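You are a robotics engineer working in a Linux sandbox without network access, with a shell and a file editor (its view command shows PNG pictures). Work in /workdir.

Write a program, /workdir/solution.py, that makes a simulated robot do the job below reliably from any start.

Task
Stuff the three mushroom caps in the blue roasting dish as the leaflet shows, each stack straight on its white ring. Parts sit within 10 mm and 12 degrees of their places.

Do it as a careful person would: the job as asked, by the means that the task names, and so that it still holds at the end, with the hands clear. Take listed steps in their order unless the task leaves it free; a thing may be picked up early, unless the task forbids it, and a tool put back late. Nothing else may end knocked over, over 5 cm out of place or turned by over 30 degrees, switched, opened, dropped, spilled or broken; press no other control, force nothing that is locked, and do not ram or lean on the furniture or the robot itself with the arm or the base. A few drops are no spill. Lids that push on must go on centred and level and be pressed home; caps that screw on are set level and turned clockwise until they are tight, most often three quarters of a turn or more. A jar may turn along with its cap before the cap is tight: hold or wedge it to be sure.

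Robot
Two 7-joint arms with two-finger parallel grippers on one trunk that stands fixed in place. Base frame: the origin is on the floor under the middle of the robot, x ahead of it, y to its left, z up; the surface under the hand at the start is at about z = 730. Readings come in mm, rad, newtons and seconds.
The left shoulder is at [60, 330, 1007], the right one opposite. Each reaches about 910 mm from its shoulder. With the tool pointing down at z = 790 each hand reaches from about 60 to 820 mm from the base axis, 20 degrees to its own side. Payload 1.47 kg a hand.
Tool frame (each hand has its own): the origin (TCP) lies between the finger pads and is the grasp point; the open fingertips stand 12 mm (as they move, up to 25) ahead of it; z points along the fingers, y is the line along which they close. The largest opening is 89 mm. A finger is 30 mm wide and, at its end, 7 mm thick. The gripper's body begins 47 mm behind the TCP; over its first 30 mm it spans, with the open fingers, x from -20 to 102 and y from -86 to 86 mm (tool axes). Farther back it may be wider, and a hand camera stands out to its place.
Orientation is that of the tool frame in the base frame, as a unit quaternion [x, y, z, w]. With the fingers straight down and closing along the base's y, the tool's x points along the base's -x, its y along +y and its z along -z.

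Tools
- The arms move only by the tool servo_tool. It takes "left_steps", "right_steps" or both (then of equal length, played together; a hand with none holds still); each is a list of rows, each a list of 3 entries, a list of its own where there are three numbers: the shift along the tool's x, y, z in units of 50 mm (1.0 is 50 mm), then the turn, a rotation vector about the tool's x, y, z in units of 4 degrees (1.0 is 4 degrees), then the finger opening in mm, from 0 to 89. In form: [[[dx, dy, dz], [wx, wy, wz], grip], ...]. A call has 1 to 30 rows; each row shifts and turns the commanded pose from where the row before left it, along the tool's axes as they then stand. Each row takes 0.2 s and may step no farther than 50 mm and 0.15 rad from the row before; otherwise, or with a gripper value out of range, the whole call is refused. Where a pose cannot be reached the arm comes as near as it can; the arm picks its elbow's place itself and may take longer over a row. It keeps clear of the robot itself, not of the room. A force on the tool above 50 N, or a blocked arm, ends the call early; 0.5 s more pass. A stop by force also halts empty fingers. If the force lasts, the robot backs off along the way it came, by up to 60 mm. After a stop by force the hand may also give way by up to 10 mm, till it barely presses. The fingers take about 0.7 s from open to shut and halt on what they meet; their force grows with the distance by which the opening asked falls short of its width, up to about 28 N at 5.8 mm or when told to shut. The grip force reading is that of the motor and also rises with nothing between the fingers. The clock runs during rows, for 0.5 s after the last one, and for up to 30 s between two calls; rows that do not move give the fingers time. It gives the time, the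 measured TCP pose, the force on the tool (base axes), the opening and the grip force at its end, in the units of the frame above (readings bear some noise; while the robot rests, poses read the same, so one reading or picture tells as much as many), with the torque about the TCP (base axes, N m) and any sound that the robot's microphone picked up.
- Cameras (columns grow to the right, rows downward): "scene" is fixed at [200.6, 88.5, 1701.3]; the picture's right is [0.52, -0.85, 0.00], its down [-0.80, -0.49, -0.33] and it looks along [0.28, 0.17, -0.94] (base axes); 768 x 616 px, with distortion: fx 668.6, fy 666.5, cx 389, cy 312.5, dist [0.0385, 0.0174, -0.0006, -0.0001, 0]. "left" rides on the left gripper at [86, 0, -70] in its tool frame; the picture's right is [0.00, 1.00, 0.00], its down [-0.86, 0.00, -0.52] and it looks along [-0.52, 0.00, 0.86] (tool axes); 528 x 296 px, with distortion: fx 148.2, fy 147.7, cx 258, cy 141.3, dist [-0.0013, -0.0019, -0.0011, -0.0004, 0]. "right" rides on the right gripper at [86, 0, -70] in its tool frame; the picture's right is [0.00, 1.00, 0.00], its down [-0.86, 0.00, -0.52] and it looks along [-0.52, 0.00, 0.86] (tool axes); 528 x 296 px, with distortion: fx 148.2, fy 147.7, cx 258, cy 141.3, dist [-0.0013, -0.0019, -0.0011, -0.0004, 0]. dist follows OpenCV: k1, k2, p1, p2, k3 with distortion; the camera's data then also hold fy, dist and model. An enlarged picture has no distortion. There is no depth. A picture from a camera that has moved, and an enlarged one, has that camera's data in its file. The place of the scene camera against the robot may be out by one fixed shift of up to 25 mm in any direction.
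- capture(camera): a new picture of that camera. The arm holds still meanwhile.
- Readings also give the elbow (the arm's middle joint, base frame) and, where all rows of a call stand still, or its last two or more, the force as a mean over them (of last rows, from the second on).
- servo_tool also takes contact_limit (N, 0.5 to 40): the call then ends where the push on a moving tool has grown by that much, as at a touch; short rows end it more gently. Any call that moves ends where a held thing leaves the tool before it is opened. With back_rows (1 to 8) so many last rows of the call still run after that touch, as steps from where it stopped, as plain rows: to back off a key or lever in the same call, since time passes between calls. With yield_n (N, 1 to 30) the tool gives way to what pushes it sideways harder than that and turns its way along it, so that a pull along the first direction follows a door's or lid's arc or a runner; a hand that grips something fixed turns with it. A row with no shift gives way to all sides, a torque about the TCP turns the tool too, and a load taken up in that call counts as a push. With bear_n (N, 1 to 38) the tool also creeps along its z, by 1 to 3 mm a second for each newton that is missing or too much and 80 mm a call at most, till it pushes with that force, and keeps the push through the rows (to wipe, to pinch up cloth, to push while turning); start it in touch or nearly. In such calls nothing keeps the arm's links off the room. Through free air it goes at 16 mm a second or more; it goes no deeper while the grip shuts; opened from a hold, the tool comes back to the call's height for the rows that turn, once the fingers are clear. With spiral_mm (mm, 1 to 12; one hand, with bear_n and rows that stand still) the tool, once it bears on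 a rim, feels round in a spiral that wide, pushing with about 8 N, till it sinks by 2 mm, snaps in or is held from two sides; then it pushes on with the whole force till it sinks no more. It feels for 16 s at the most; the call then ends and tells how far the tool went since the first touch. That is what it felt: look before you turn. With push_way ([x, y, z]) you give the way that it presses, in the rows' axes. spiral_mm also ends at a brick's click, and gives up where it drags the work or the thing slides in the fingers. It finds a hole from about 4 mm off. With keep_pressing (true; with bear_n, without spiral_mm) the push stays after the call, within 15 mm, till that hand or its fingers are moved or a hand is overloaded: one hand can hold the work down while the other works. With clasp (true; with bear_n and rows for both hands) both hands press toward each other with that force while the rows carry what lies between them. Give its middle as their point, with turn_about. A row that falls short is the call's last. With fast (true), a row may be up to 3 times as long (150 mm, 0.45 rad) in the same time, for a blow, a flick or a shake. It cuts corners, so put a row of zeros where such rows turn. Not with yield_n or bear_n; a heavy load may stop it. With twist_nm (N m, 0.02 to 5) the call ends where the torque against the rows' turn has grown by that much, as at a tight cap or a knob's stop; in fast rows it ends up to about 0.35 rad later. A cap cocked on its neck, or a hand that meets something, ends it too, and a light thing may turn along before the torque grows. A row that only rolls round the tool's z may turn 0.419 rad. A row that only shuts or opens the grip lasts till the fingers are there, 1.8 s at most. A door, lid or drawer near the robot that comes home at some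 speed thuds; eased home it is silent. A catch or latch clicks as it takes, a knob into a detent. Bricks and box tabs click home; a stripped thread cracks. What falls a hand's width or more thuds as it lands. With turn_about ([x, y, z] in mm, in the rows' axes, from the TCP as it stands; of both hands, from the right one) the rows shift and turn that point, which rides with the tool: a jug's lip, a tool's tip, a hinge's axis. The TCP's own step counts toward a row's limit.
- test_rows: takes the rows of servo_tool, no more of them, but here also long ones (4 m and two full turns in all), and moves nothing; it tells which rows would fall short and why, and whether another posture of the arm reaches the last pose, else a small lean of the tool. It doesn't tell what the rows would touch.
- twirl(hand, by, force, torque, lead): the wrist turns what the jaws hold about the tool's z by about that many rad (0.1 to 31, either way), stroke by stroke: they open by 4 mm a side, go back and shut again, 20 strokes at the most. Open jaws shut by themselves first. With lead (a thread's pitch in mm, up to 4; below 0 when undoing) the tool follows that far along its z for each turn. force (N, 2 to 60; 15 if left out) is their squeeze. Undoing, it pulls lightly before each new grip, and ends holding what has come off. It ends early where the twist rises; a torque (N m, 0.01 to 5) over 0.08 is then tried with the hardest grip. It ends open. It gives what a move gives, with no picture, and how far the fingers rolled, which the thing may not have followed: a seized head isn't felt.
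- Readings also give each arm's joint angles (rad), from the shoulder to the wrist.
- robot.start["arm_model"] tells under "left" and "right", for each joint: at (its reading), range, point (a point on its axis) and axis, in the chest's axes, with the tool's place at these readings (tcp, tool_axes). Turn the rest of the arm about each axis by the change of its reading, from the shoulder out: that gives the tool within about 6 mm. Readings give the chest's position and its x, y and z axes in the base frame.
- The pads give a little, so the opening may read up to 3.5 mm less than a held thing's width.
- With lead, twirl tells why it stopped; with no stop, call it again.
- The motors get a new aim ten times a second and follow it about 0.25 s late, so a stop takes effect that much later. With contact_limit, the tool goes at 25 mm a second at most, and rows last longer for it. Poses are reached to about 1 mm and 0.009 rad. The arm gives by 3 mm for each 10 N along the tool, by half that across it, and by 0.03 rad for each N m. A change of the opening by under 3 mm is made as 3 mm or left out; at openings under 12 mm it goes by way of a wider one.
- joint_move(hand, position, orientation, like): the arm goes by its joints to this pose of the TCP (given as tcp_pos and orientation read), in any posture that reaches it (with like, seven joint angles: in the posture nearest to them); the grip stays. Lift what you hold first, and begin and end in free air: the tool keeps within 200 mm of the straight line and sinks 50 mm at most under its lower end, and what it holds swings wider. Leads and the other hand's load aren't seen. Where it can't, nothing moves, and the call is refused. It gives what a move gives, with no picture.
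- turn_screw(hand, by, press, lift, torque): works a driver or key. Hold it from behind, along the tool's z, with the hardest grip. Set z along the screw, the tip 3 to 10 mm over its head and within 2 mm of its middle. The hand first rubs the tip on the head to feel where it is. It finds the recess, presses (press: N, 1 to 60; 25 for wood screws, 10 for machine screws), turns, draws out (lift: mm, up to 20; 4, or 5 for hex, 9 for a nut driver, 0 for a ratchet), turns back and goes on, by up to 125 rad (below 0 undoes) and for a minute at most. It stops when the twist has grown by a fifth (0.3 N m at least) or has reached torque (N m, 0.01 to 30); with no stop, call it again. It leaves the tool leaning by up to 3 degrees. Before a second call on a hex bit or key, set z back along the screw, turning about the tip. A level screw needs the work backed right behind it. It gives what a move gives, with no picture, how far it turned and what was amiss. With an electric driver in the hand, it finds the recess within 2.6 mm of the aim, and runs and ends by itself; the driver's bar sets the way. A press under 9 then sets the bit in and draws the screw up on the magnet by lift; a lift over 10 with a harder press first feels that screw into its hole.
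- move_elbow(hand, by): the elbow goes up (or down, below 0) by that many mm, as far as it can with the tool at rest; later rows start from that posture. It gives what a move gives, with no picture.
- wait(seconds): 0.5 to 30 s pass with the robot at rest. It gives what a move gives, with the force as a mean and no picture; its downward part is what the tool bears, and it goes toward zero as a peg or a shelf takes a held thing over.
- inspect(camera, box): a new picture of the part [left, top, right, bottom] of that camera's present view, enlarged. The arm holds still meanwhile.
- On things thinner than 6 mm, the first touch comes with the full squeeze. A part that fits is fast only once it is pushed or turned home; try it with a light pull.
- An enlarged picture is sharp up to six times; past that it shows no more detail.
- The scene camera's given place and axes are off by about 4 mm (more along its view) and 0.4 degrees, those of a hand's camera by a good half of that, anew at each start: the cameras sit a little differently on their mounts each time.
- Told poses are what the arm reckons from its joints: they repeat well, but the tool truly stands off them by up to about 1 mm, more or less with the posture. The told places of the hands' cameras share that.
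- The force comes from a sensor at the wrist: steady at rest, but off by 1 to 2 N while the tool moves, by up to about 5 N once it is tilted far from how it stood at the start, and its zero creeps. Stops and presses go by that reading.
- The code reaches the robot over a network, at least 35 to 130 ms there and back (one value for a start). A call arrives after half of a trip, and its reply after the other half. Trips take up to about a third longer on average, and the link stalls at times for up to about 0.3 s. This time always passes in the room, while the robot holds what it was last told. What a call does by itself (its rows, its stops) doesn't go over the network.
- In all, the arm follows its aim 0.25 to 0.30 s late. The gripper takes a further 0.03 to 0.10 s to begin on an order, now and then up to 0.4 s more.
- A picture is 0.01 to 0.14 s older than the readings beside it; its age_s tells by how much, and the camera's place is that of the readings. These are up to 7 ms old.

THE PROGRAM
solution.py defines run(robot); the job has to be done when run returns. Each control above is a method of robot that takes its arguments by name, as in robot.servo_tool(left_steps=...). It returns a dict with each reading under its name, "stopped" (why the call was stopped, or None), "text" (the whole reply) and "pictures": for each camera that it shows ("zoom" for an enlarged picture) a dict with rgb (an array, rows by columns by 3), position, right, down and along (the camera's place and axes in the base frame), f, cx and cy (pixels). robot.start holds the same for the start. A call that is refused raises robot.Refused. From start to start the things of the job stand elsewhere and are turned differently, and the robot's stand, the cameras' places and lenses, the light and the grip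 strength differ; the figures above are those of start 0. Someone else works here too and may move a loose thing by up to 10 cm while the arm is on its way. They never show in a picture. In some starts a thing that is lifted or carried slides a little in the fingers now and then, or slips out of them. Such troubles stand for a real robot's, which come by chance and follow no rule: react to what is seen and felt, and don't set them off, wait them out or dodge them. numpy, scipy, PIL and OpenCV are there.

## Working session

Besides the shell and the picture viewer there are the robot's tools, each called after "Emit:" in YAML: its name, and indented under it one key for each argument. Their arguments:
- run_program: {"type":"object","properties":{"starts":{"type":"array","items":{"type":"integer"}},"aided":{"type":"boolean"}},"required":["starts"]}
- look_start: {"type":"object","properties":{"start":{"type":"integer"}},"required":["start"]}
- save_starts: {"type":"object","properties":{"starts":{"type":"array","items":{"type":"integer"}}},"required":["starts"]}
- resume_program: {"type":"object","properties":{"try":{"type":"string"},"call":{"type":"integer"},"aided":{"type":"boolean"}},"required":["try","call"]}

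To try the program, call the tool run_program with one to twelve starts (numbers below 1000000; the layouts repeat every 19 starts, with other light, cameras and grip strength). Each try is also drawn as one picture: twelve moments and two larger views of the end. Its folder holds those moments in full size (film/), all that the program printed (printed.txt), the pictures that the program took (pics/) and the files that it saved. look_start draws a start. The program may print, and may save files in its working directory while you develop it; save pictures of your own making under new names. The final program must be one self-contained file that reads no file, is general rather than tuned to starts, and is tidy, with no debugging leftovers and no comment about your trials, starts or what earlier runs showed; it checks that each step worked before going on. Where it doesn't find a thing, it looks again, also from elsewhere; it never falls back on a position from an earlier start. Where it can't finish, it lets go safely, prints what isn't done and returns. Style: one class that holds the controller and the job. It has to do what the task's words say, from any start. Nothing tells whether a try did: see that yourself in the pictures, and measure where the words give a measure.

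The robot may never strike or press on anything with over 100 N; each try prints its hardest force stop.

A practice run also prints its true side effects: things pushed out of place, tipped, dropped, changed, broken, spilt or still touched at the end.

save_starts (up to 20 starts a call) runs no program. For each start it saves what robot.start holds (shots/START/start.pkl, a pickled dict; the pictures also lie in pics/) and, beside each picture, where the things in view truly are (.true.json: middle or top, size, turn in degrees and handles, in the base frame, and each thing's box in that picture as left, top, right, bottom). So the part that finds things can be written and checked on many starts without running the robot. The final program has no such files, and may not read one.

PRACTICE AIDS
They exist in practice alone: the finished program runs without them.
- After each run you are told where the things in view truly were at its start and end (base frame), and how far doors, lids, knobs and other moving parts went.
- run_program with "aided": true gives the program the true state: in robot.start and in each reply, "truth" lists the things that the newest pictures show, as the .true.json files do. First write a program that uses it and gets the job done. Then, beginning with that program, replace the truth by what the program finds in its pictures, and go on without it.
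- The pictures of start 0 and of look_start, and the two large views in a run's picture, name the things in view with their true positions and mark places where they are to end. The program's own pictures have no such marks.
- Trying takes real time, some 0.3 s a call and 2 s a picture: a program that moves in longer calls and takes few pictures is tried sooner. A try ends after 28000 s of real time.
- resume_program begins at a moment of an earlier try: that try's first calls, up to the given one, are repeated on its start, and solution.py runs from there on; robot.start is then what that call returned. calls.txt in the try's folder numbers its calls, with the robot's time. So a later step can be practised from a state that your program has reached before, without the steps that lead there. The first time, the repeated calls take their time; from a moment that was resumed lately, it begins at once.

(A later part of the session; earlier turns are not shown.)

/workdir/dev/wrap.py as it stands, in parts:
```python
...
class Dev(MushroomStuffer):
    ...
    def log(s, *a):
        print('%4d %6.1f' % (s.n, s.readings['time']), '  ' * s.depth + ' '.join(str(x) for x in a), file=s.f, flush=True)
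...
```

```bash
cd /workdir; s(){ echo "== $1"; awk -v a=$2 -v b=$3 '$1>=a && $1<=b' runs/021_start$1/log.txt | sed 's/  */ /g' | cut -c1-${4:-190}; }; grep unreach runs/021_start138/log.txt | sed 's/  */ /g' | cut -c1-200; s 138 625 680 150 | grep -v unreach; s 143 215 245; s 143 305 380
```

```text
 625 705.7 unreachable left [ 335.5 -123.1 834.2] J [ 2.3 -0.8 -1.7 2. -0.9 1.2 1. ] w 4, 5, 6 (row 4: joint 1 at its end (1 is at the shoulder); short by 171.0 mm and 0.0 rad; another 
 626 705.7 unreachable left [ 335.5 -123.1 834.2] J [ 2.3 -0.8 -1.7 2. -0.9 1.2 1. ] w 6, 7, 8 (row 6: joint 1 at its end (1 is at the shoulder); short by 171.0 mm and 0.0 rad; another 
 627 705.7 unreachable left [ 342.3 -154.5 834.2] J [ 2.3 -0.8 -1.7 2. -0.9 1.2 1. ] w 2, 3, 4, 5, 6 (row 2: joint 1 at its end (1 is at the shoulder); short by 35.0 mm and 0.175 rad; a
 628 705.7 unreachable left [ 342.3 -154.5 834.2] J [ 2.3 -0.8 -1.7 2. -0.9 1.2 1. ] w 2, 3, 4, 5, 6, 7, 8 (row 2: joint 1 at its end (1 is at the shoulder); short by 35.0 mm and 0.175 
 629 705.7 unreachable left [329.3 -87.7 834.2] J [ 2.3 -0.8 -1.7 2. -0.9 1.2 1. ] w 4, 5, 6 (row 4: joint 1 at its end (1 is at the shoulder); short by 65.0 mm and 0.0 rad; another p
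 630 705.7 unreachable left [329.3 -87.7 834.2] J [ 2.3 -0.8 -1.7 2. -0.9 1.2 1. ] w 6, 7, 8 (row 6: joint 1 at its end (1 is at the shoulder); short by 65.0 mm and 0.0 rad; another p
 640 714.7 unreachable left [ 252.2 -160. 809.8] J [ 3. -0.9 -1.6 2.3 -1.1 1.2 0.3] w 1, 2, 3 (row 1: joint 1 at its end (1 is at the shoulder); short by 97.0 mm and 0.0 rad; another p
 641 714.7 unreachable left [ 252.2 -160. 809.8] J [ 3. -0.9 -1.6 2.3 -1.1 1.2 0.3] w 1, 2, 3, 4, 5 (row 1: joint 1 at its end (1 is at the shoulder); short by 95.0 mm and 0.0 rad; ano
 642 714.7 unreachable left [ 252.3 -159.4 812.1] J [ 3. -0.9 -1.6 2.3 -1.1 1.2 0.3] w 1, 2, 3 (row 1: joint 1 at its end (1 is at the shoulder); short by 103.0 mm and 0.175 rad; anothe
 643 714.7 unreachable left [ 252.3 -159.4 812.1] J [ 3. -0.9 -1.6 2.3 -1.1 1.2 0.3] w 1, 2, 3, 4, 5 (row 1: joint 1 at its end (1 is at the shoulder); short by 101.0 mm and 0.175 rad; 
 644 714.7 unreachable left [ 252.1 -160.6 812.1] J [ 3. -0.9 -1.6 2.3 -1.1 1.2 0.3] w 1, 2, 3 (row 1: joint 1 at its end (1 is at the shoulder); short by 36.0 mm and 0.052 rad; another
 645 714.7 unreachable left [ 252.1 -160.6 812.1] J [ 3. -0.9 -1.6 2.3 -1.1 1.2 0.3] w 1, 2, 3, 4, 5 (row 1: joint 1 at its end (1 is at the shoulder); short by 31.0 mm and 0.052 rad; a
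 646 714.7 unreachable left [ 252.1 -160.9 813.5] J [ 3. -0.9 -1.6 2.3 -1.1 1.2 0.3] w 1, 2, 3 (row 1: joint 1 at its end (1 is at the shoulder); short by 106.0 mm and 0.332 rad; anothe
 647 714.7 unreachable left [ 252.1 -160.9 813.5] J [ 3. -0.9 -1.6 2.3 -1.1 1.2 0.3] w 1, 2, 3, 4, 5 (row 1: joint 1 at its end (1 is at the shoulder); short by 105.0 mm and 0.332 rad; 
== 138
 639 714.7 fit locate cheese 3 q 0.83 [ 252.2 -160. 748.4] tilt 2 from guess [ 2.2 -2. 1.8] err [0.2 0. 0.4] tt 0 
 639 714.7 > pick 
 647 714.7 < pick None cpu 0.3 
 647 714.7 < stack_one True cpu 2.9 
 647 714.7 > stack_one cheese [ 266. -226. 746.7] -> [522.2 -49.1 736.9]
 660 734.0 fit locate cheese 3 q 0.87 [ 268. -226.5 748.1] tilt 1 from guess [ 2. -0.5 1.4] err [1. 0.5 0.1] tt 0 
 660 734.0 > pick 
 664 739.7 fit pick cheese 1 q 0.91 [ 267.7 -226.5 748.2] tilt 0 from guess [-0.2 0.1 0. ] err [0.7 0.5 0.2] tt 0 
 671 749.5 jaws 37 39.1 force 4.80
 673 751.5 fit check_hold cheese 1 q 0.80 [ 266.6 -228. 788.5] tilt 5 from guess [-0.5 -1.2 -2. ] err [-0.4 -1. -1.5] tt 1 
 673 751.5 < pick ('right', 'cost 3.2', array([-0. , 0. , 19.5]), array([ 0., 0., -1.]), 'yaw -120') cpu 0.6 
 673 751.5 > deliver 
 676 754.8 fit seat_shift tomato 1 q 0.86 [521.9 -50.8 774. ] tilt 0 from guess [ 0.9 -1.3 0. ] err [-0.1 -0.8 0. ] tt 0 
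 677 754.8 fit check_hold cheese 1 q 0.86 [410. -36.7 807.4] tilt 4 from guess [-2.6 1.2 -1.8] err [-1. 0.3 -1.6] tt 0 
== 143
 218 233.4 fit pick patty 1 q 0.68 [ 530.1 -240.8 745.4] tilt 16 from guess [-1.3 0.5 0. ] err [ 0.1 1.2 -0.6] tt 17 
 225 242.7 jaws 55 54.8 force 0.83
 226 243.3 STOP right stopped in row 1 (right hand): the held thing left the tool; the commanded pose is now the measured one [ 530.6 -247.5 767.8]
 228 245.2 fit check_hold patty 1 q 0.83 [ 530.6 -254.5 782.6] tilt 11 from guess [ 0.1 -1.4 -3.3] err [-0.4 -0.5 -3.4] tt 16 
 228 245.2 < pick ('right', 'cost 0.6', array([-0., 0., 18.]), array([ 0., 0., -1.]), 'yaw -90') cpu 0.6 
 228 245.2 > deliver 
 231 249.1 fit seat_shift cap 1 q 0.83 [665.6 -33.1 750.5] tilt 0 from guess [ 0.4 -1. 0. ] err [ 1.6 -0.1 -0.5] tt 0 
 232 249.1 fit check_hold patty 1 q 0.74 [551.5 -31.7 785. ] tilt 4 from guess [-3.1 0.3 -3.1] err [-0.5 -0.7 -4. ] tt 1 
 239 258.7 < deliver True cpu 0.3 
 239 258.7 > read_seat (array([664.4, -33.7, 735.8]), ['cap'], True)
== 143
 310 335.2 fit locate patty 3 q 0.67 [ 833. -153.8 739.8] tilt 0 from guess [17. 2.2 -5.9] err [1. 0.2 0.8] tt 0 
 310 335.2 fit locate patty 3 q 0.67 [ 833. -153.7 739.9] tilt 0 from guess [-0. 0.1 0.1] err [1. 0.3 0.9] tt 0 
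 310 335.2 > pick 
 314 340.6 fit pick patty 1 q 0.70 [ 833.1 -153.8 739.8] tilt 0 from guess [ 0.1 -0.1 0. ] err [1.1 0.2 0.8] tt 0 
 321 350.8 jaws 55 55.2 force 0.62
 323 353.2 STOP right stopped in row 1 (right hand): the held thing left the tool; the commanded pose is now the measured one [ 827.7 -154.2 763. ]
 327 357.4 jaws 54 54.0 force 0.53
 329 360.1 STOP right stopped in row 1 (right hand): the held thing left the tool; the commanded pose is now the measured one [ 827.8 -154.3 763.1]
 333 364.3 jaws 53 53.2 force 0.77
 335 366.3 fit check_hold patty 1 q 0.28 [ 833.2 -153.2 780.8] tilt 1 from guess [ 0.3 0.2 -1.2] err [ 1.2 -0.2 41.8] tt 0 
 339 370.7 jaws 53 53.2 force 0.05
 339 370.7 < pick None cpu 0.7 
 339 370.7 < stack_one True cpu 3.5 
 339 370.7 > stack_one patty [ 833. -153.7 739.8] -> [666.3 176.9 737.3]
 349 377.9 fit locate patty 3 q 0.62 [ 833.5 -152.5 738.6] tilt 3 from guess [ 0.5 1.2 -1.3] err [ 1.5 0.5 -0.4] tt 0 
 349 377.9 > pick 
 353 383.6 fit pick patty 1 q 0.58 [ 832.9 -152. 738.7] tilt 0 from guess [-0.7 0.8 0. ] err [ 0.9 1. -0.3] tt 0 
 360 392.8 jaws 54 54.0 force 0.40
 362 395.7 STOP right stopped in row 1 (right hand): the held thing left the tool; the commanded pose is now the measured one [ 828. -153.9 760.6]
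 366 399.9 jaws 53 52.8 force 0.85
 368 402.1 fit check_hold patty 1 q 0.75 [ 832. -151.9 776.9] tilt 8 from guess [-0.4 0.3 -3.3] err [ 0. 0.1 -5.1] tt 1 
 368 402.1 < pick ('right', 'cost 5.5', array([-7., 0., 22.]), array([ 0.5, 0. , -0.9]), 'yaw -170') cpu 0.6 
 368 402.1 > deliver 
 373 409.4 fit seat_shift cap 1 q 0.69 [667. 179.3 750.5] tilt 0 from guess [0.2 2.2 0. ] err [2. 0.3 0.5] tt 0 
 374 409.4 fit check_hold patty 1 q 0.74 [555.8 176.8 782.4] tilt 10 from guess [ 0.1 -1.3 -3.9] err [ 0.8 -0.2 -5.6] tt 1 
```

```bash
cd /workdir; cat dev/grips.py dev/closes.py; cat > dev/patties.py <<'EOF'
import sys,glob,re
for pat in sys.argv[1:]:
  for f in sorted(glob.glob(f'/workdir/runs/{pat}/log.txt')):
    cur=None; out=[]
    for l in open(f):
        t=re.sub(r'\s+',' ',l)
        if '> stack_one patty' in t: cur=''
        elif '> stack_one' in t: cur=None
        if cur is None: continue
        g=re.search(r'jaws (\d+) ([\d.]+) force ([\d.]+)',t)
        if g: cur+=f' {g[1]}:{float(g[3]):.1f}'
        if 'left the tool' in t: cur+=' L'
        g=re.search(r"< pick \(.*array\(\[ ?([-\d.]+) ?,.*?\]\), 'yaw",t)
        if g and abs(float(g[1]))>0: cur+=' p'+g[1]
        if '< pick None' in t: cur+=' MISS'
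        if '< deliver False' in t: cur+=' LOST'
        if '< stack_one' in t: out.append(cur); cur=None
    print(f.split('/')[3],'|'.join(out))
EOF
python3 dev/patties.py '020_*' '021_*'
```

```text
import sys,glob,re
for f in sorted(glob.glob(f'/workdir/runs/{sys.argv[1]}/log.txt')):
    L=open(f).read().split('\n'); M={int(l.split()[0]):l for l in open(f.replace('log.txt','moves.txt')) if l[0].isdigit()}
    kind=None; start=None
    for l in L:
        if '> stack_one' in l: kind=l.split()[4]
        if '> pick' in l: start=int(l.split()[0]); hold=''
        if '< pick' in l: hold=re.sub(r'\s+|array','',l.split('< pick')[1].split('cpu')[0])[-32:]
        if kind==sys.argv[2] and ('< pick None' in l or '< deliver' in l):
            n=int(l.split()[0]); s=''; last=None
            for k in range(start,n+1):
                if k in M and ('servo' in M[k] or 'wait' in M[k]):
                    a,w,g=re.search(r' w (\S+) (\S+) (\S+)',M[k]).groups()
                    if int(a)>=int(sys.argv[3]): continue
                    if a!=last: s+=f' |{a}:'; last=a
                    s+=' '+('' if 'wait' in M[k] else 'm')+g+('' if abs(float(w)-int(a))<.7 else f'({w})')
            print(f.split('/')[3][2:],n,'OK ' if 'True' in l else 'BAD',s[:170])
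import sys,glob,re
for f in sorted(glob.glob(f'/workdir/runs/{sys.argv[1]}/moves.txt')):
    L=[l for l in open(f) if l[0].isdigit()]; s=''
    P=[(float(l.split()[1]),l.split()[2],l.split()[4])+tuple(map(float,re.search(r' w (\S+) (\S+) (\S+)',l).groups())) for l in L]
    for a,b,c in zip(P,P[1:],P[2:]):
        if b[1]=='servo_tool' and b[2]=='1' and b[3]<a[3] and 45<b[3]<57.5 and b[3]!=53: s+=' %d>%d:%.1fs,%.1f,%.0fN'%(a[3],b[3],b[0]-a[0],b[4],max(b[5],c[5]))
    print(f.split('/')[3][2:],s)
020_start116  55:1.4| MISS|| 55:1.2| 55:0.4 54:0.9 L p-0.3
020_start117  55:1.1 55:0.1 MISS| 55:1.4| 55:1.6 p0.2| 54:2.2
020_start118  55:1.2 p0.2| 55:1.0 p0.2| 55:1.2 p0.3
020_start120  55:1.4| 55:1.0 p0.2| 55:0.9 p0.5
020_start121  55:1.1| 55:1.2 p0.2| 55:0.8 p0.2
020_start122  55:1.7 p0.2| L 55:1.6 p0.3| 55:1.1 p0.2
020_start125  55:1.1| 55:0.9 p0.2| 55:0.8 55:0.1 MISS| 54:2.1 p0.5
020_start127  55:1.7| 55:0.9 p0.2| MISS| MISS| MISS| 54:1.7 p0.6
020_start128  55:1.2 p0.2| 55:1.1 p0.3 L 55:0.1 LOST| 55:1.1| 55:0.9 p0.5
020_start131  55:1.2| 55:1.3| 55:1.2
021_start123  55:1.1 p0.3| 55:1.2 p0.5| 55:1.6 p0.2
021_start126  55:1.2| 55:1.0 p0.2| 55:0.9
021_start129  55:1.4| 55:0.9| 55:0.8 55:0.1 MISS| 54:1.8 p0.3
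021_start130  55:2.1| 55:1.2| 55:1.6
021_start132  55:1.1 p0.2| 55:1.2 p0.2| 55:0.9 p0.3
021_start133  55:1.4| 55:1.0| 55:1.1
021_start134  55:1.1 p0.2| 55:1.5| 55:1.1 p0.2
021_start138  55:1.2| 55:1.3| 55:1.4
021_start143  55:0.8 L| 55:1.4 p0.2| 55:0.6 L 54:0.5 L 53:0.8 53:0.1 MISS| 54:0.4 L 53:0.8 p0.5
021_start144  55:0.8 p0.2| 55:1.1 55:0.1 MISS| 54:1.7 p0.2| 55:0.3 54:0.7 53:1.4 53:0.0 MISS| 54:1.7 p0.5
021_start146  55:1.2| MISS|| 55:1.2 p0.2| 55:0.6 54:1.0 p0.6 54:0.1 LOST| 55:1.3
021_start147  55:1.6 p0.2| 55:0.7 55:0.1 MISS| 54:2.5 p0.3| 55:1.1 p0.5
```

```bash
cd /workdir; python3 dev/patties.py '018_*'; python3 dev/grips.py '018_*' patty 58 | cut -c1-170; cat runs/019_start0/printed.txt | head -30 | cut -c1-200; sed -n 1,60p dev/exp_grip.py | cut -c1-200
```

```text
018_start0  56:0.3 55:2.9| 56:0.3 L 55:0.7| 56:0.7
018_start1  56:0.8 p0.2| 56:0.7| 56:0.5 56:0.1 MISS| 55:0.9 p0.2
018_start10  56:0.5| 56:0.3 55:1.1 p0.2| 56:0.2 55:0.6 55:0.1 MISS| 55:0.5 55:0.0 MISS| 54:1.9 p0.5
018_start5  56:0.7 56:0.1 MISS| 56:0.3 55:1.2| 56:0.8| 55:1.9
8_start0 351 OK   |56: m0.7 0.1 0.1 0.6 0.4 |55: m2.7 2.8 2.7 3.3 2.8 m2.6 m2.0 m2.6 m2.7 m1.9
8_start0 410 OK   |56: m0.9 0.5 0.2 0.2 0.4 |55: m0.3 0.7 0.3 0.9 0.9 m0.3 m0.8 m0.8 m0.6 m0.8 m1.1
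8_start0 461 OK   |56: m0.3 0.7 0.1 0.8 1.1 m0.6 m0.5 m0.2 m0.1 m0.1
8_start1 260 OK   |56: m0.7 0.4 0.7 0.9 1.2 m1.0 m0.9 m0.2 m0.8 m1.2 m0.9
8_start1 307 OK   |56: m0.7 0.9 0.6 0.4 0.8 m0.3 m0.4 m0.6 m0.5 m0.5
8_start1 351 BAD  |56: m1.0 0.4 0.5 0.3 0.9 m0.0 0.1 0.2 0.0 0.1
8_start1 392 OK   |55: m0.5 0.9 0.9 0.9 0.9 m0.8 m1.3 m0.5(55.7) m1.2 m1.0
8_start10 238 OK   |56: m0.7 0.0 0.5 1.0 0.3 m0.5 m0.4 m0.1 m0.5 m0.3
8_start10 289 OK   |56: m0.6 0.1 0.4 0.4 0.3 |55: m1.1 1.2 1.1 0.7 1.2 m1.1 m1.1 m0.6 m0.4 m0.7 m1.0
8_start10 338 BAD  |56: m0.2 0.0 0.2 0.7 0.1 |55: m0.4 0.5 0.8 0.7 0.5 m0.1 0.1 0.0 0.0 0.1
8_start10 365 BAD  |55: m1.2 0.0 1.0 0.5 0.3 m0.0 0.0 0.1 0.0 0.0
8_start10 401 OK   |54: m2.2(54.9) 1.8(54.9) 1.8(54.9) 2.2(54.9) 1.7(54.9) m2.1(54.9) m1.8(54.9) m1.7(54.9) m2.8(54.9) m2.3(54.9) m1.9(54.9)
8_start5 242 BAD  |56: m0.4 1.0 0.5 0.2 1.0 m0.1 0.1 0.0 0.1 0.0
8_start5 284 OK   |56: m0.1 0.2 0.6 0.1 0.3 |55: m0.8(55.8) 1.6(55.8) 1.1(55.8) 1.0(55.8) 1.2(55.8) m1.4(55.8) m0.8(55.8) m0.6(55.8) m1.0(55.8) m1.5(55.8) m0.9(55.8)
8_start5 327 OK   |56: m0.8 0.8 0.5 1.0 0.8 m1.6 m1.0 m1.0 m0.7 m0.5
8_start5 379 OK   |55: m1.5(55.8) 2.2(55.8) 1.9(55.8) 1.8(55.8) 1.8(55.8) m1.4(55.8) m1.7(55.8) m1.5(55.8) m1.4(55.8) m1.3(55.8) m1.4(55.8)
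55 [464. -48.] 1.2 !0.1 0.1 0.1 0.1 0.1 0.1 0.0 0.2 0.1 0.1 0.0 0.0 0.1 0.1 0.1 0.1 0.1
54 [548. -80.] !2.1 !2.5 1.8 !2.8 !2.1 2.6 1.3 2.2 3.0 2.3 2.9 2.0 2.8 1.8 2.4 1.6 2.2 2.9


class Exp(Dev):
    def stack_all(s):
        s.survey()
        for part, g in zip(sorted(s.loose_parts('patty'), key=lambda p: p.centre[0])[:2], (55, 54)):
            f = s.locate('patty', part.centre); part.centre, part.normal = f.centre, f.normal
            plan = min(s.pick_plans(part), key=lambda p: p.cost); h = plan.hand; p, R = plan.pose
            s.use(h); s.travel(h, (p + HOVER * UP, R)); s.set_jaws(h, 70); s.move(h, [(p, R)], step=5.0, contact_limit=3.0)
            out = []
            for i in range(18):
                t = s.readings['time']; s.set_jaws(h, g); d = s.readings['time'] - t; F = [s.readings[h + '_gripper_force']]
                for k in range(3): s.call('wait', seconds=0.5); F.append(s.readings[h + '_gripper_force'])
                out.append(('!' if d > 1.25 or max(F) > 5 else '') + '%.1f' % np.mean(F[-2:]))
                s.set_jaws(h, 70)
            print(g, part.centre.round()[:2], ' '.join(out))
            s.move(h, [(p + HOVER * UP, R)], step=8.0)
        s.seats = []
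Dev = Exp
```

```bash
cd /workdir; python3 dev/grips.py '021_*' patty 58 | cut -c1-190; python3 dev/closes.py '021_*'
```

```text
1_start123 236 OK   |55: m1.3 1.3 1.3 0.9 0.8 m0.6 m1.0 m0.8 m0.8 m0.6 m0.8
1_start123 281 OK   |55: m0.9 1.0 1.2 1.3 1.5 m1.6 m0.7 m0.9 m1.4 m1.3 m1.9
1_start123 335 OK   |55: m1.9 1.8 1.4 1.6 1.4 m1.1 m1.7 m1.5 m1.2 m1.2
1_start126 255 OK   |55: m1.5 0.8 1.1 1.8 1.0 m1.2 m1.0 m0.3 m0.6 m0.6 m0.7
1_start126 298 OK   |55: m1.6 1.0 0.8 1.2 0.9 m1.1 m1.1 m0.9 m1.3 m1.7
1_start126 354 OK   |55: m1.7 1.0 0.9 0.8 1.0 m0.9 m0.8 m0.8 m1.0 m1.4 m1.0
1_start129 331 OK   |55: m2.1 1.4 1.1 1.5 1.4 m1.6 m1.1 m1.2 m1.3 m1.0
1_start129 374 OK   |55: m0.9 1.0 1.1 1.1 0.4 m0.8 m1.0 m0.7 m0.4 m1.1
1_start129 417 BAD  |55: m1.0 1.2 1.0 0.5 0.5 m0.1 0.1 0.1 0.1 0.1
1_start129 453 OK   |54: m2.2(54.8) 1.9(54.8) 1.8(54.8) 1.9(54.8) 1.7(54.8) m2.2(54.8) m1.8(54.8) m1.4(54.8) m2.2(54.8) m1.7(54.8) m1.5(54.8)
1_start130 234 OK   |55: m2.0 1.9 2.0 2.0 2.4 m1.6 m2.0 m1.9 m2.1 m1.4
1_start130 279 OK   |55: m1.3 1.5 0.8 1.1 1.4 m1.8 m0.8 m0.7 m0.8 m1.2 m1.4
1_start130 335 OK   |55: m2.4 1.8 1.7 1.6 1.1 m1.9 m1.2 m1.8 m1.3 m1.3 m2.4
1_start132 264 OK   |55: m0.9 1.4 0.9 1.3 1.0 m0.8 m0.6 m1.5 m1.3 m1.1
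1_start132 311 OK   |55: m1.4 1.2 1.3 1.2 1.2 m1.7 m1.7 m1.2 m1.1 m1.6
1_start132 364 OK   |55: m1.1 0.8 0.8 1.3 0.9 m0.2 m0.7 m0.9 m0.6 m0.9 m1.0
1_start133 226 OK   |55: m1.4 1.6 1.1 1.3 1.4 m1.0 m1.3 m1.8 m1.0 m1.8
1_start133 277 OK   |55: m1.0 1.2 1.0 0.6 1.1 m0.2 m0.8 m1.2 m0.8 m0.8
1_start133 330 OK   |55: m1.1 1.1 1.3 0.8 1.3 m1.3 m1.3 m0.8 m0.6 m0.8 m1.3
1_start134 228 OK   |55: m2.3(55.7) 1.0(55.7) 1.3(55.7) 1.0(55.7) 1.2(55.7) m1.0(55.7) m1.4(55.7) m1.3(55.7) m0.9(55.7) m1.1(55.7) m1.5(55.7)
1_start134 275 OK   |55: m1.8(55.7) 1.3(55.7) 1.1(55.7) 1.7(55.7) 2.0(55.7) m1.5(55.7) m0.6(55.7) m1.5(55.7) m0.7(55.7) m1.0(55.7)
1_start134 326 OK   |55: m1.3(55.7) 1.1 1.3 0.6 1.3 m0.9(55.7) m1.2(55.7) m0.9(55.7) m1.0(55.7) m0.5(55.7)
1_start138 333 OK   |55: m0.7 1.1 1.6 0.9 1.3 m0.6 m0.9 m1.2 m1.1 m0.4 m1.1
1_start138 378 OK   |55: m1.9 1.4 1.2 1.1 1.5 m0.6 m1.4 m1.0 m0.8 m1.3 m1.0
1_start138 428 OK   |55: m0.8 1.5 1.2 1.5 1.6 m0.3 m1.0 m1.1 m1.4 m1.0
1_start143 239 OK   |55: m19.7(52.8) 0.9 0.8 0.7 0.9 m0.7 m0.3 m0.3 m0.7 m0.4 m1.1
1_start143 284 OK   |55: m1.2 1.4 1.4 1.3 1.3 m1.2 m1.2 m0.7 m1.0 m0.8 m0.7
1_start143 339 BAD  |55: m0.8 0.9 0.9 0.4 0.3 |54: m0.1 0.9 0.1 0.5 0.6 |53: m0.1 0.9 0.4 1.0 0.8 m0.1 0.0 0.1 0.1 0.0
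1_start143 381 OK   |54: m0.4 0.4 0.4 0.3 0.5 |53: m0.0(55.6) 0.7 1.0 0.7 1.0 m0.8 m0.5 m0.9 m0.4 m0.7 m0.5
1_start144 244 OK   |55: m0.9 1.0 0.4 1.1 0.9 m0.9 m1.1 m0.3 m0.7 m0.9 m0.7
1_start144 280 BAD  |55: m1.4 1.4 0.8 0.7 1.3 m0.5 0.1 0.1 0.0 0.1
1_start144 314 OK   |54: m2.0(54.7) 1.7(54.7) 1.5(54.7) 1.5(54.7) 2.0(54.7) m2.0(54.7) m2.2(54.7) m1.7(54.7) m1.8(54.7) m1.8(54.7)
1_start144 369 BAD  |55: m0.6 0.2 0.1 0.4 0.5 |54: m0.5 0.8 0.6 1.0 0.3 |53: m2.1 1.2 1.8 1.3 1.5 m0.0 0.0 0.0 0.1 0.0
1_start144 405 OK   |54: m1.9(54.7) 1.6(54.7) 1.6(54.7) 2.3(54.7) 1.4(54.7) m1.4(54.7) m1.4(54.7) m1.9(54.7) m2.2(54.7) m1.9(54.7) m2.4(54.7)
1_start146 240 OK   |55: m1.4 1.1 1.2 1.4 1.2 m1.3 m0.9 m1.3 m1.1 m1.2 m1.0
1_start146 263 BAD 
1_start146 339 OK   |55: m1.4 1.8 1.0 1.0 1.2 m1.5 m1.2 m0.9 m1.1 m1.4
1_start146 394 BAD  |55: m0.6 0.5 0.5 0.6 0.7 |54: m1.3(54.8) 0.4(54.8) 1.1(54.8) 1.3(54.8) 1.1(54.8) m1.0(54.8) m1.0(54.8) m0.0 0.1 0.0 0.1 0.1
1_start146 499 OK   |55: m1.4 1.1(55.9) 0.8(55.9) 1.7(55.9) 1.6(55.9) m1.3 m0.8 m1.1 m0.8 m1.3
1_start147 242 OK   |55: m1.6 1.8 1.7 1.5 1.3 m1.7 m1.6 m1.3 m1.5 m1.7
1_start147 278 BAD  |55: m0.6 1.1 0.8 0.5 0.5 m0.0 0.2 0.0 0.1 0.1
1_start147 312 OK   |54: m2.9(55.2) 2.5(55.2) 2.1(55.2) 2.7(55.2) 2.9(55.2) m2.7(55.2) m2.1(55.2) m2.6(55.2) m2.7(55.2) m2.3(55.2)
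1_start147 364 OK   |55: m0.7 1.3 0.9 1.5 0.9 m1.0 m1.1 m1.2 m1.3 m1.5 m0.8
1_start123  70>55:1.0s,55.2,1N 70>55:1.0s,55.6,1N 70>55:1.0s,55.6,2N 64>48:0.9s,48.4,2N 64>48:1.0s,48.8,1N 64>48:1.0s,48.4,2N
1_start126  70>55:1.1s,55.6,2N 70>55:1.0s,55.6,2N 70>55:1.8s,55.6,2N 64>48:1.8s,48.9,2N 64>48:1.0s,48.9,2N 64>48:1.0s,48.9,2N
1_start129  70>55:1.0s,55.6,2N 70>55:1.0s,55.6,1N 70>55:1.0s,55.2,1N 70>54:1.0s,54.8,2N 64>48:1.0s,48.4,2N 64>48:1.0s,48.4,2N 64>48:1.0s,48.8,2N
1_start130  70>55:1.0s,55.6,2N 70>55:1.0s,55.6,2N 70>55:1.0s,55.6,2N 64>48:0.9s,48.9,2N 64>48:1.0s,48.9,2N 64>48:1.0s,48.3,2N
1_start132  70>55:1.0s,55.6,1N 70>55:1.1s,55.6,1N 70>55:1.0s,55.2,1N 64>48:1.3s,48.8,2N 64>48:1.1s,48.8,2N 64>48:1.1s,48.8,2N 64>48:1.1s,48.8,2N
1_start133  70>55:1.1s,55.5,2N 70>55:1.1s,55.5,1N 70>55:1.1s,55.5,1N 64>48:1.1s,48.8,1N 64>48:1.1s,48.8,2N 64>48:1.0s,48.8,2N
1_start134  70>55:1.0s,55.7,2N 70>55:1.0s,55.7,2N 70>55:1.0s,55.7,1N 64>48:1.0s,48.7,2N 64>48:0.9s,48.7,2N 64>48:1.0s,48.7,2N
1_start138  70>55:1.1s,55.5,1N 70>55:1.0s,55.5,2N 70>55:1.1s,55.5,2N 64>48:1.0s,48.4,3N 64>48:1.0s,48.7,2N 64>48:1.1s,48.7,2N
1_start143  70>55:1.0s,52.8,20N 70>55:1.0s,55.2,1N 70>55:1.0s,55.2,1N 70>54:1.5s,54.0,1N 70>54:1.0s,54.0,0N 64>48:1.0s,46.4,20N 64>48:1.1s,46.8,3N 64>48:1.0s,48.4,2N
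1_start144  70>55:1.1s,55.1,1N 70>55:1.1s,55.5,1N 70>54:1.0s,54.7,2N 70>55:1.1s,54.7,1N 70>54:1.1s,54.0,1N 70>54:1.1s,54.7,2N 64>48:1.0s,48.3,1N 64>48:1.0s,47.9,3N 64>48:1.2s,48.3,2N 64>48:1.0s,48.3,2N
1_start146  70>55:1.5s,55.6,1N 70>55:1.1s,55.6,2N 70>55:1.0s,55.1,1N 70>54:1.1s,54.8,1N 70>55:1.1s,55.6,1N 64>48:1.4s,48.9,2N 64>48:1.9s,48.9,2N 64>48:1.1s,48.9,2N
1_start147  70>55:1.1s,55.5,2N 70>55:1.0s,55.2,1N 70>54:1.0s,55.2,3N 70>55:1.8s,55.2,1N 64>48:1.1s,48.3,2N 64>48:1.0s,48.3,2N 64>48:1.0s,48.3,2N
```

```bash
cd /workdir; for k in tomato cheese cap; do echo $k; sed "s/stack_one patty/stack_one $k/" dev/patties.py > /tmp/p.py; python3 /tmp/p.py '018_*' '020_*' '021_*' | grep -E "MISS|LOST|L" | cut -c5-; done; sed "s/stack_one patty/stack_one tomato/" dev/patties.py > /tmp/p.py;  python3 /tmp/p.py '021_*' | cut -c5-
```

```text
tomato
start0  48:1.2 L| 48:2.0| 48:1.7
start117  48:1.4 L 48:0.1 MISS| 48:1.3 p-0.2| 48:1.0| 47:1.7
start120  48:1.8 L| 48:1.3| 48:1.6 p0.2
start132  48:1.2| 48:1.3 L| 48:1.7| 48:1.0 p0.2
start143  48:1.6 L| 48:2.6| 48:1.6 L
start144  48:1.0 L 48:0.0 LOST| 48:1.6| 48:1.6| 48:1.8
cheese
start1  37:7.4| MISS| 37:7.5 37:7.6 p0.2 37:7.5| 36:15.5
start10  37:5.5| 37:3.8 p0.3| 37:4.7| 37:4.5 p0.2| 37:3.7 L 37:0.1 LOST| 37:4.0
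start121  37:4.5| 37:7.3 37:7.4| 37:4.4 L 37:0.0 MISS| 36:9.8
start138  37:4.7 37:4.8| MISS| 37:4.8| 36:7.2 36:7.1
start143  37:7.2 L 37:0.0 MISS| 37:7.7 37:7.7| 37:7.1 p0.2| 36:12.8
start147  37:4.0 p0.2| MISS| 37:4.1 p0.3|| 37:4.4
cap
start0  9:10.4| 9:10.2| 9:10.8 L 9:0.0 LOST|| 9:9.2
start1  9:9.4| 9:9.9| 9:9.6 L 9:0.1 MISS| 8:11.2 8:11.0
start117  9:9.2| 9:8.8| 9:9.2 L 9:0.1 MISS| 8:11.5
start118  MISS| 9:6.5| 9:9.7|| 9:4.0 9:4.3
start122  9:10.2| MISS| 9:9.8|| 9:10.6
start131  9:9.1| 9:0.1 8:0.1 7:0.1 MISS| 9:5.7|| 9:5.2 9:4.9
start126  9:9.0| MISS| 9:10.7| 8:8.8 8:8.4
start129  9:8.6 9:8.2| 9:8.2 L 9:0.1 LOST| 9:6.6| 9:9.1
start138  9:8.7| 9:9.4 L 9:0.1 LOST| 9:9.4| 9:10.5 9:10.4
start123  48:1.5 p0.2| 48:1.0| 48:1.4 p0.3
start126  48:1.3| 48:1.6| 48:1.3
start129  48:1.3| 48:1.4| 48:1.5
start130  48:1.3| 48:1.4| 48:1.3 p-0.2
start132  48:1.2| 48:1.3 L| 48:1.7| 48:1.0 p0.2
start133  48:1.3| 48:1.4| 48:1.1
start134  48:1.4| 48:1.8| 48:1.4 p0.2
start138  48:1.8| 48:1.4| 48:1.3 p-0.2
start143  48:1.6 L| 48:2.6| 48:1.6 L
start144  48:1.0 L 48:0.0 LOST| 48:1.6| 48:1.6| 48:1.8
start146  48:1.3| 48:1.4| 48:1.4
start147  48:1.0| 48:1.1 p0.2| 48:0.8 p0.2
```

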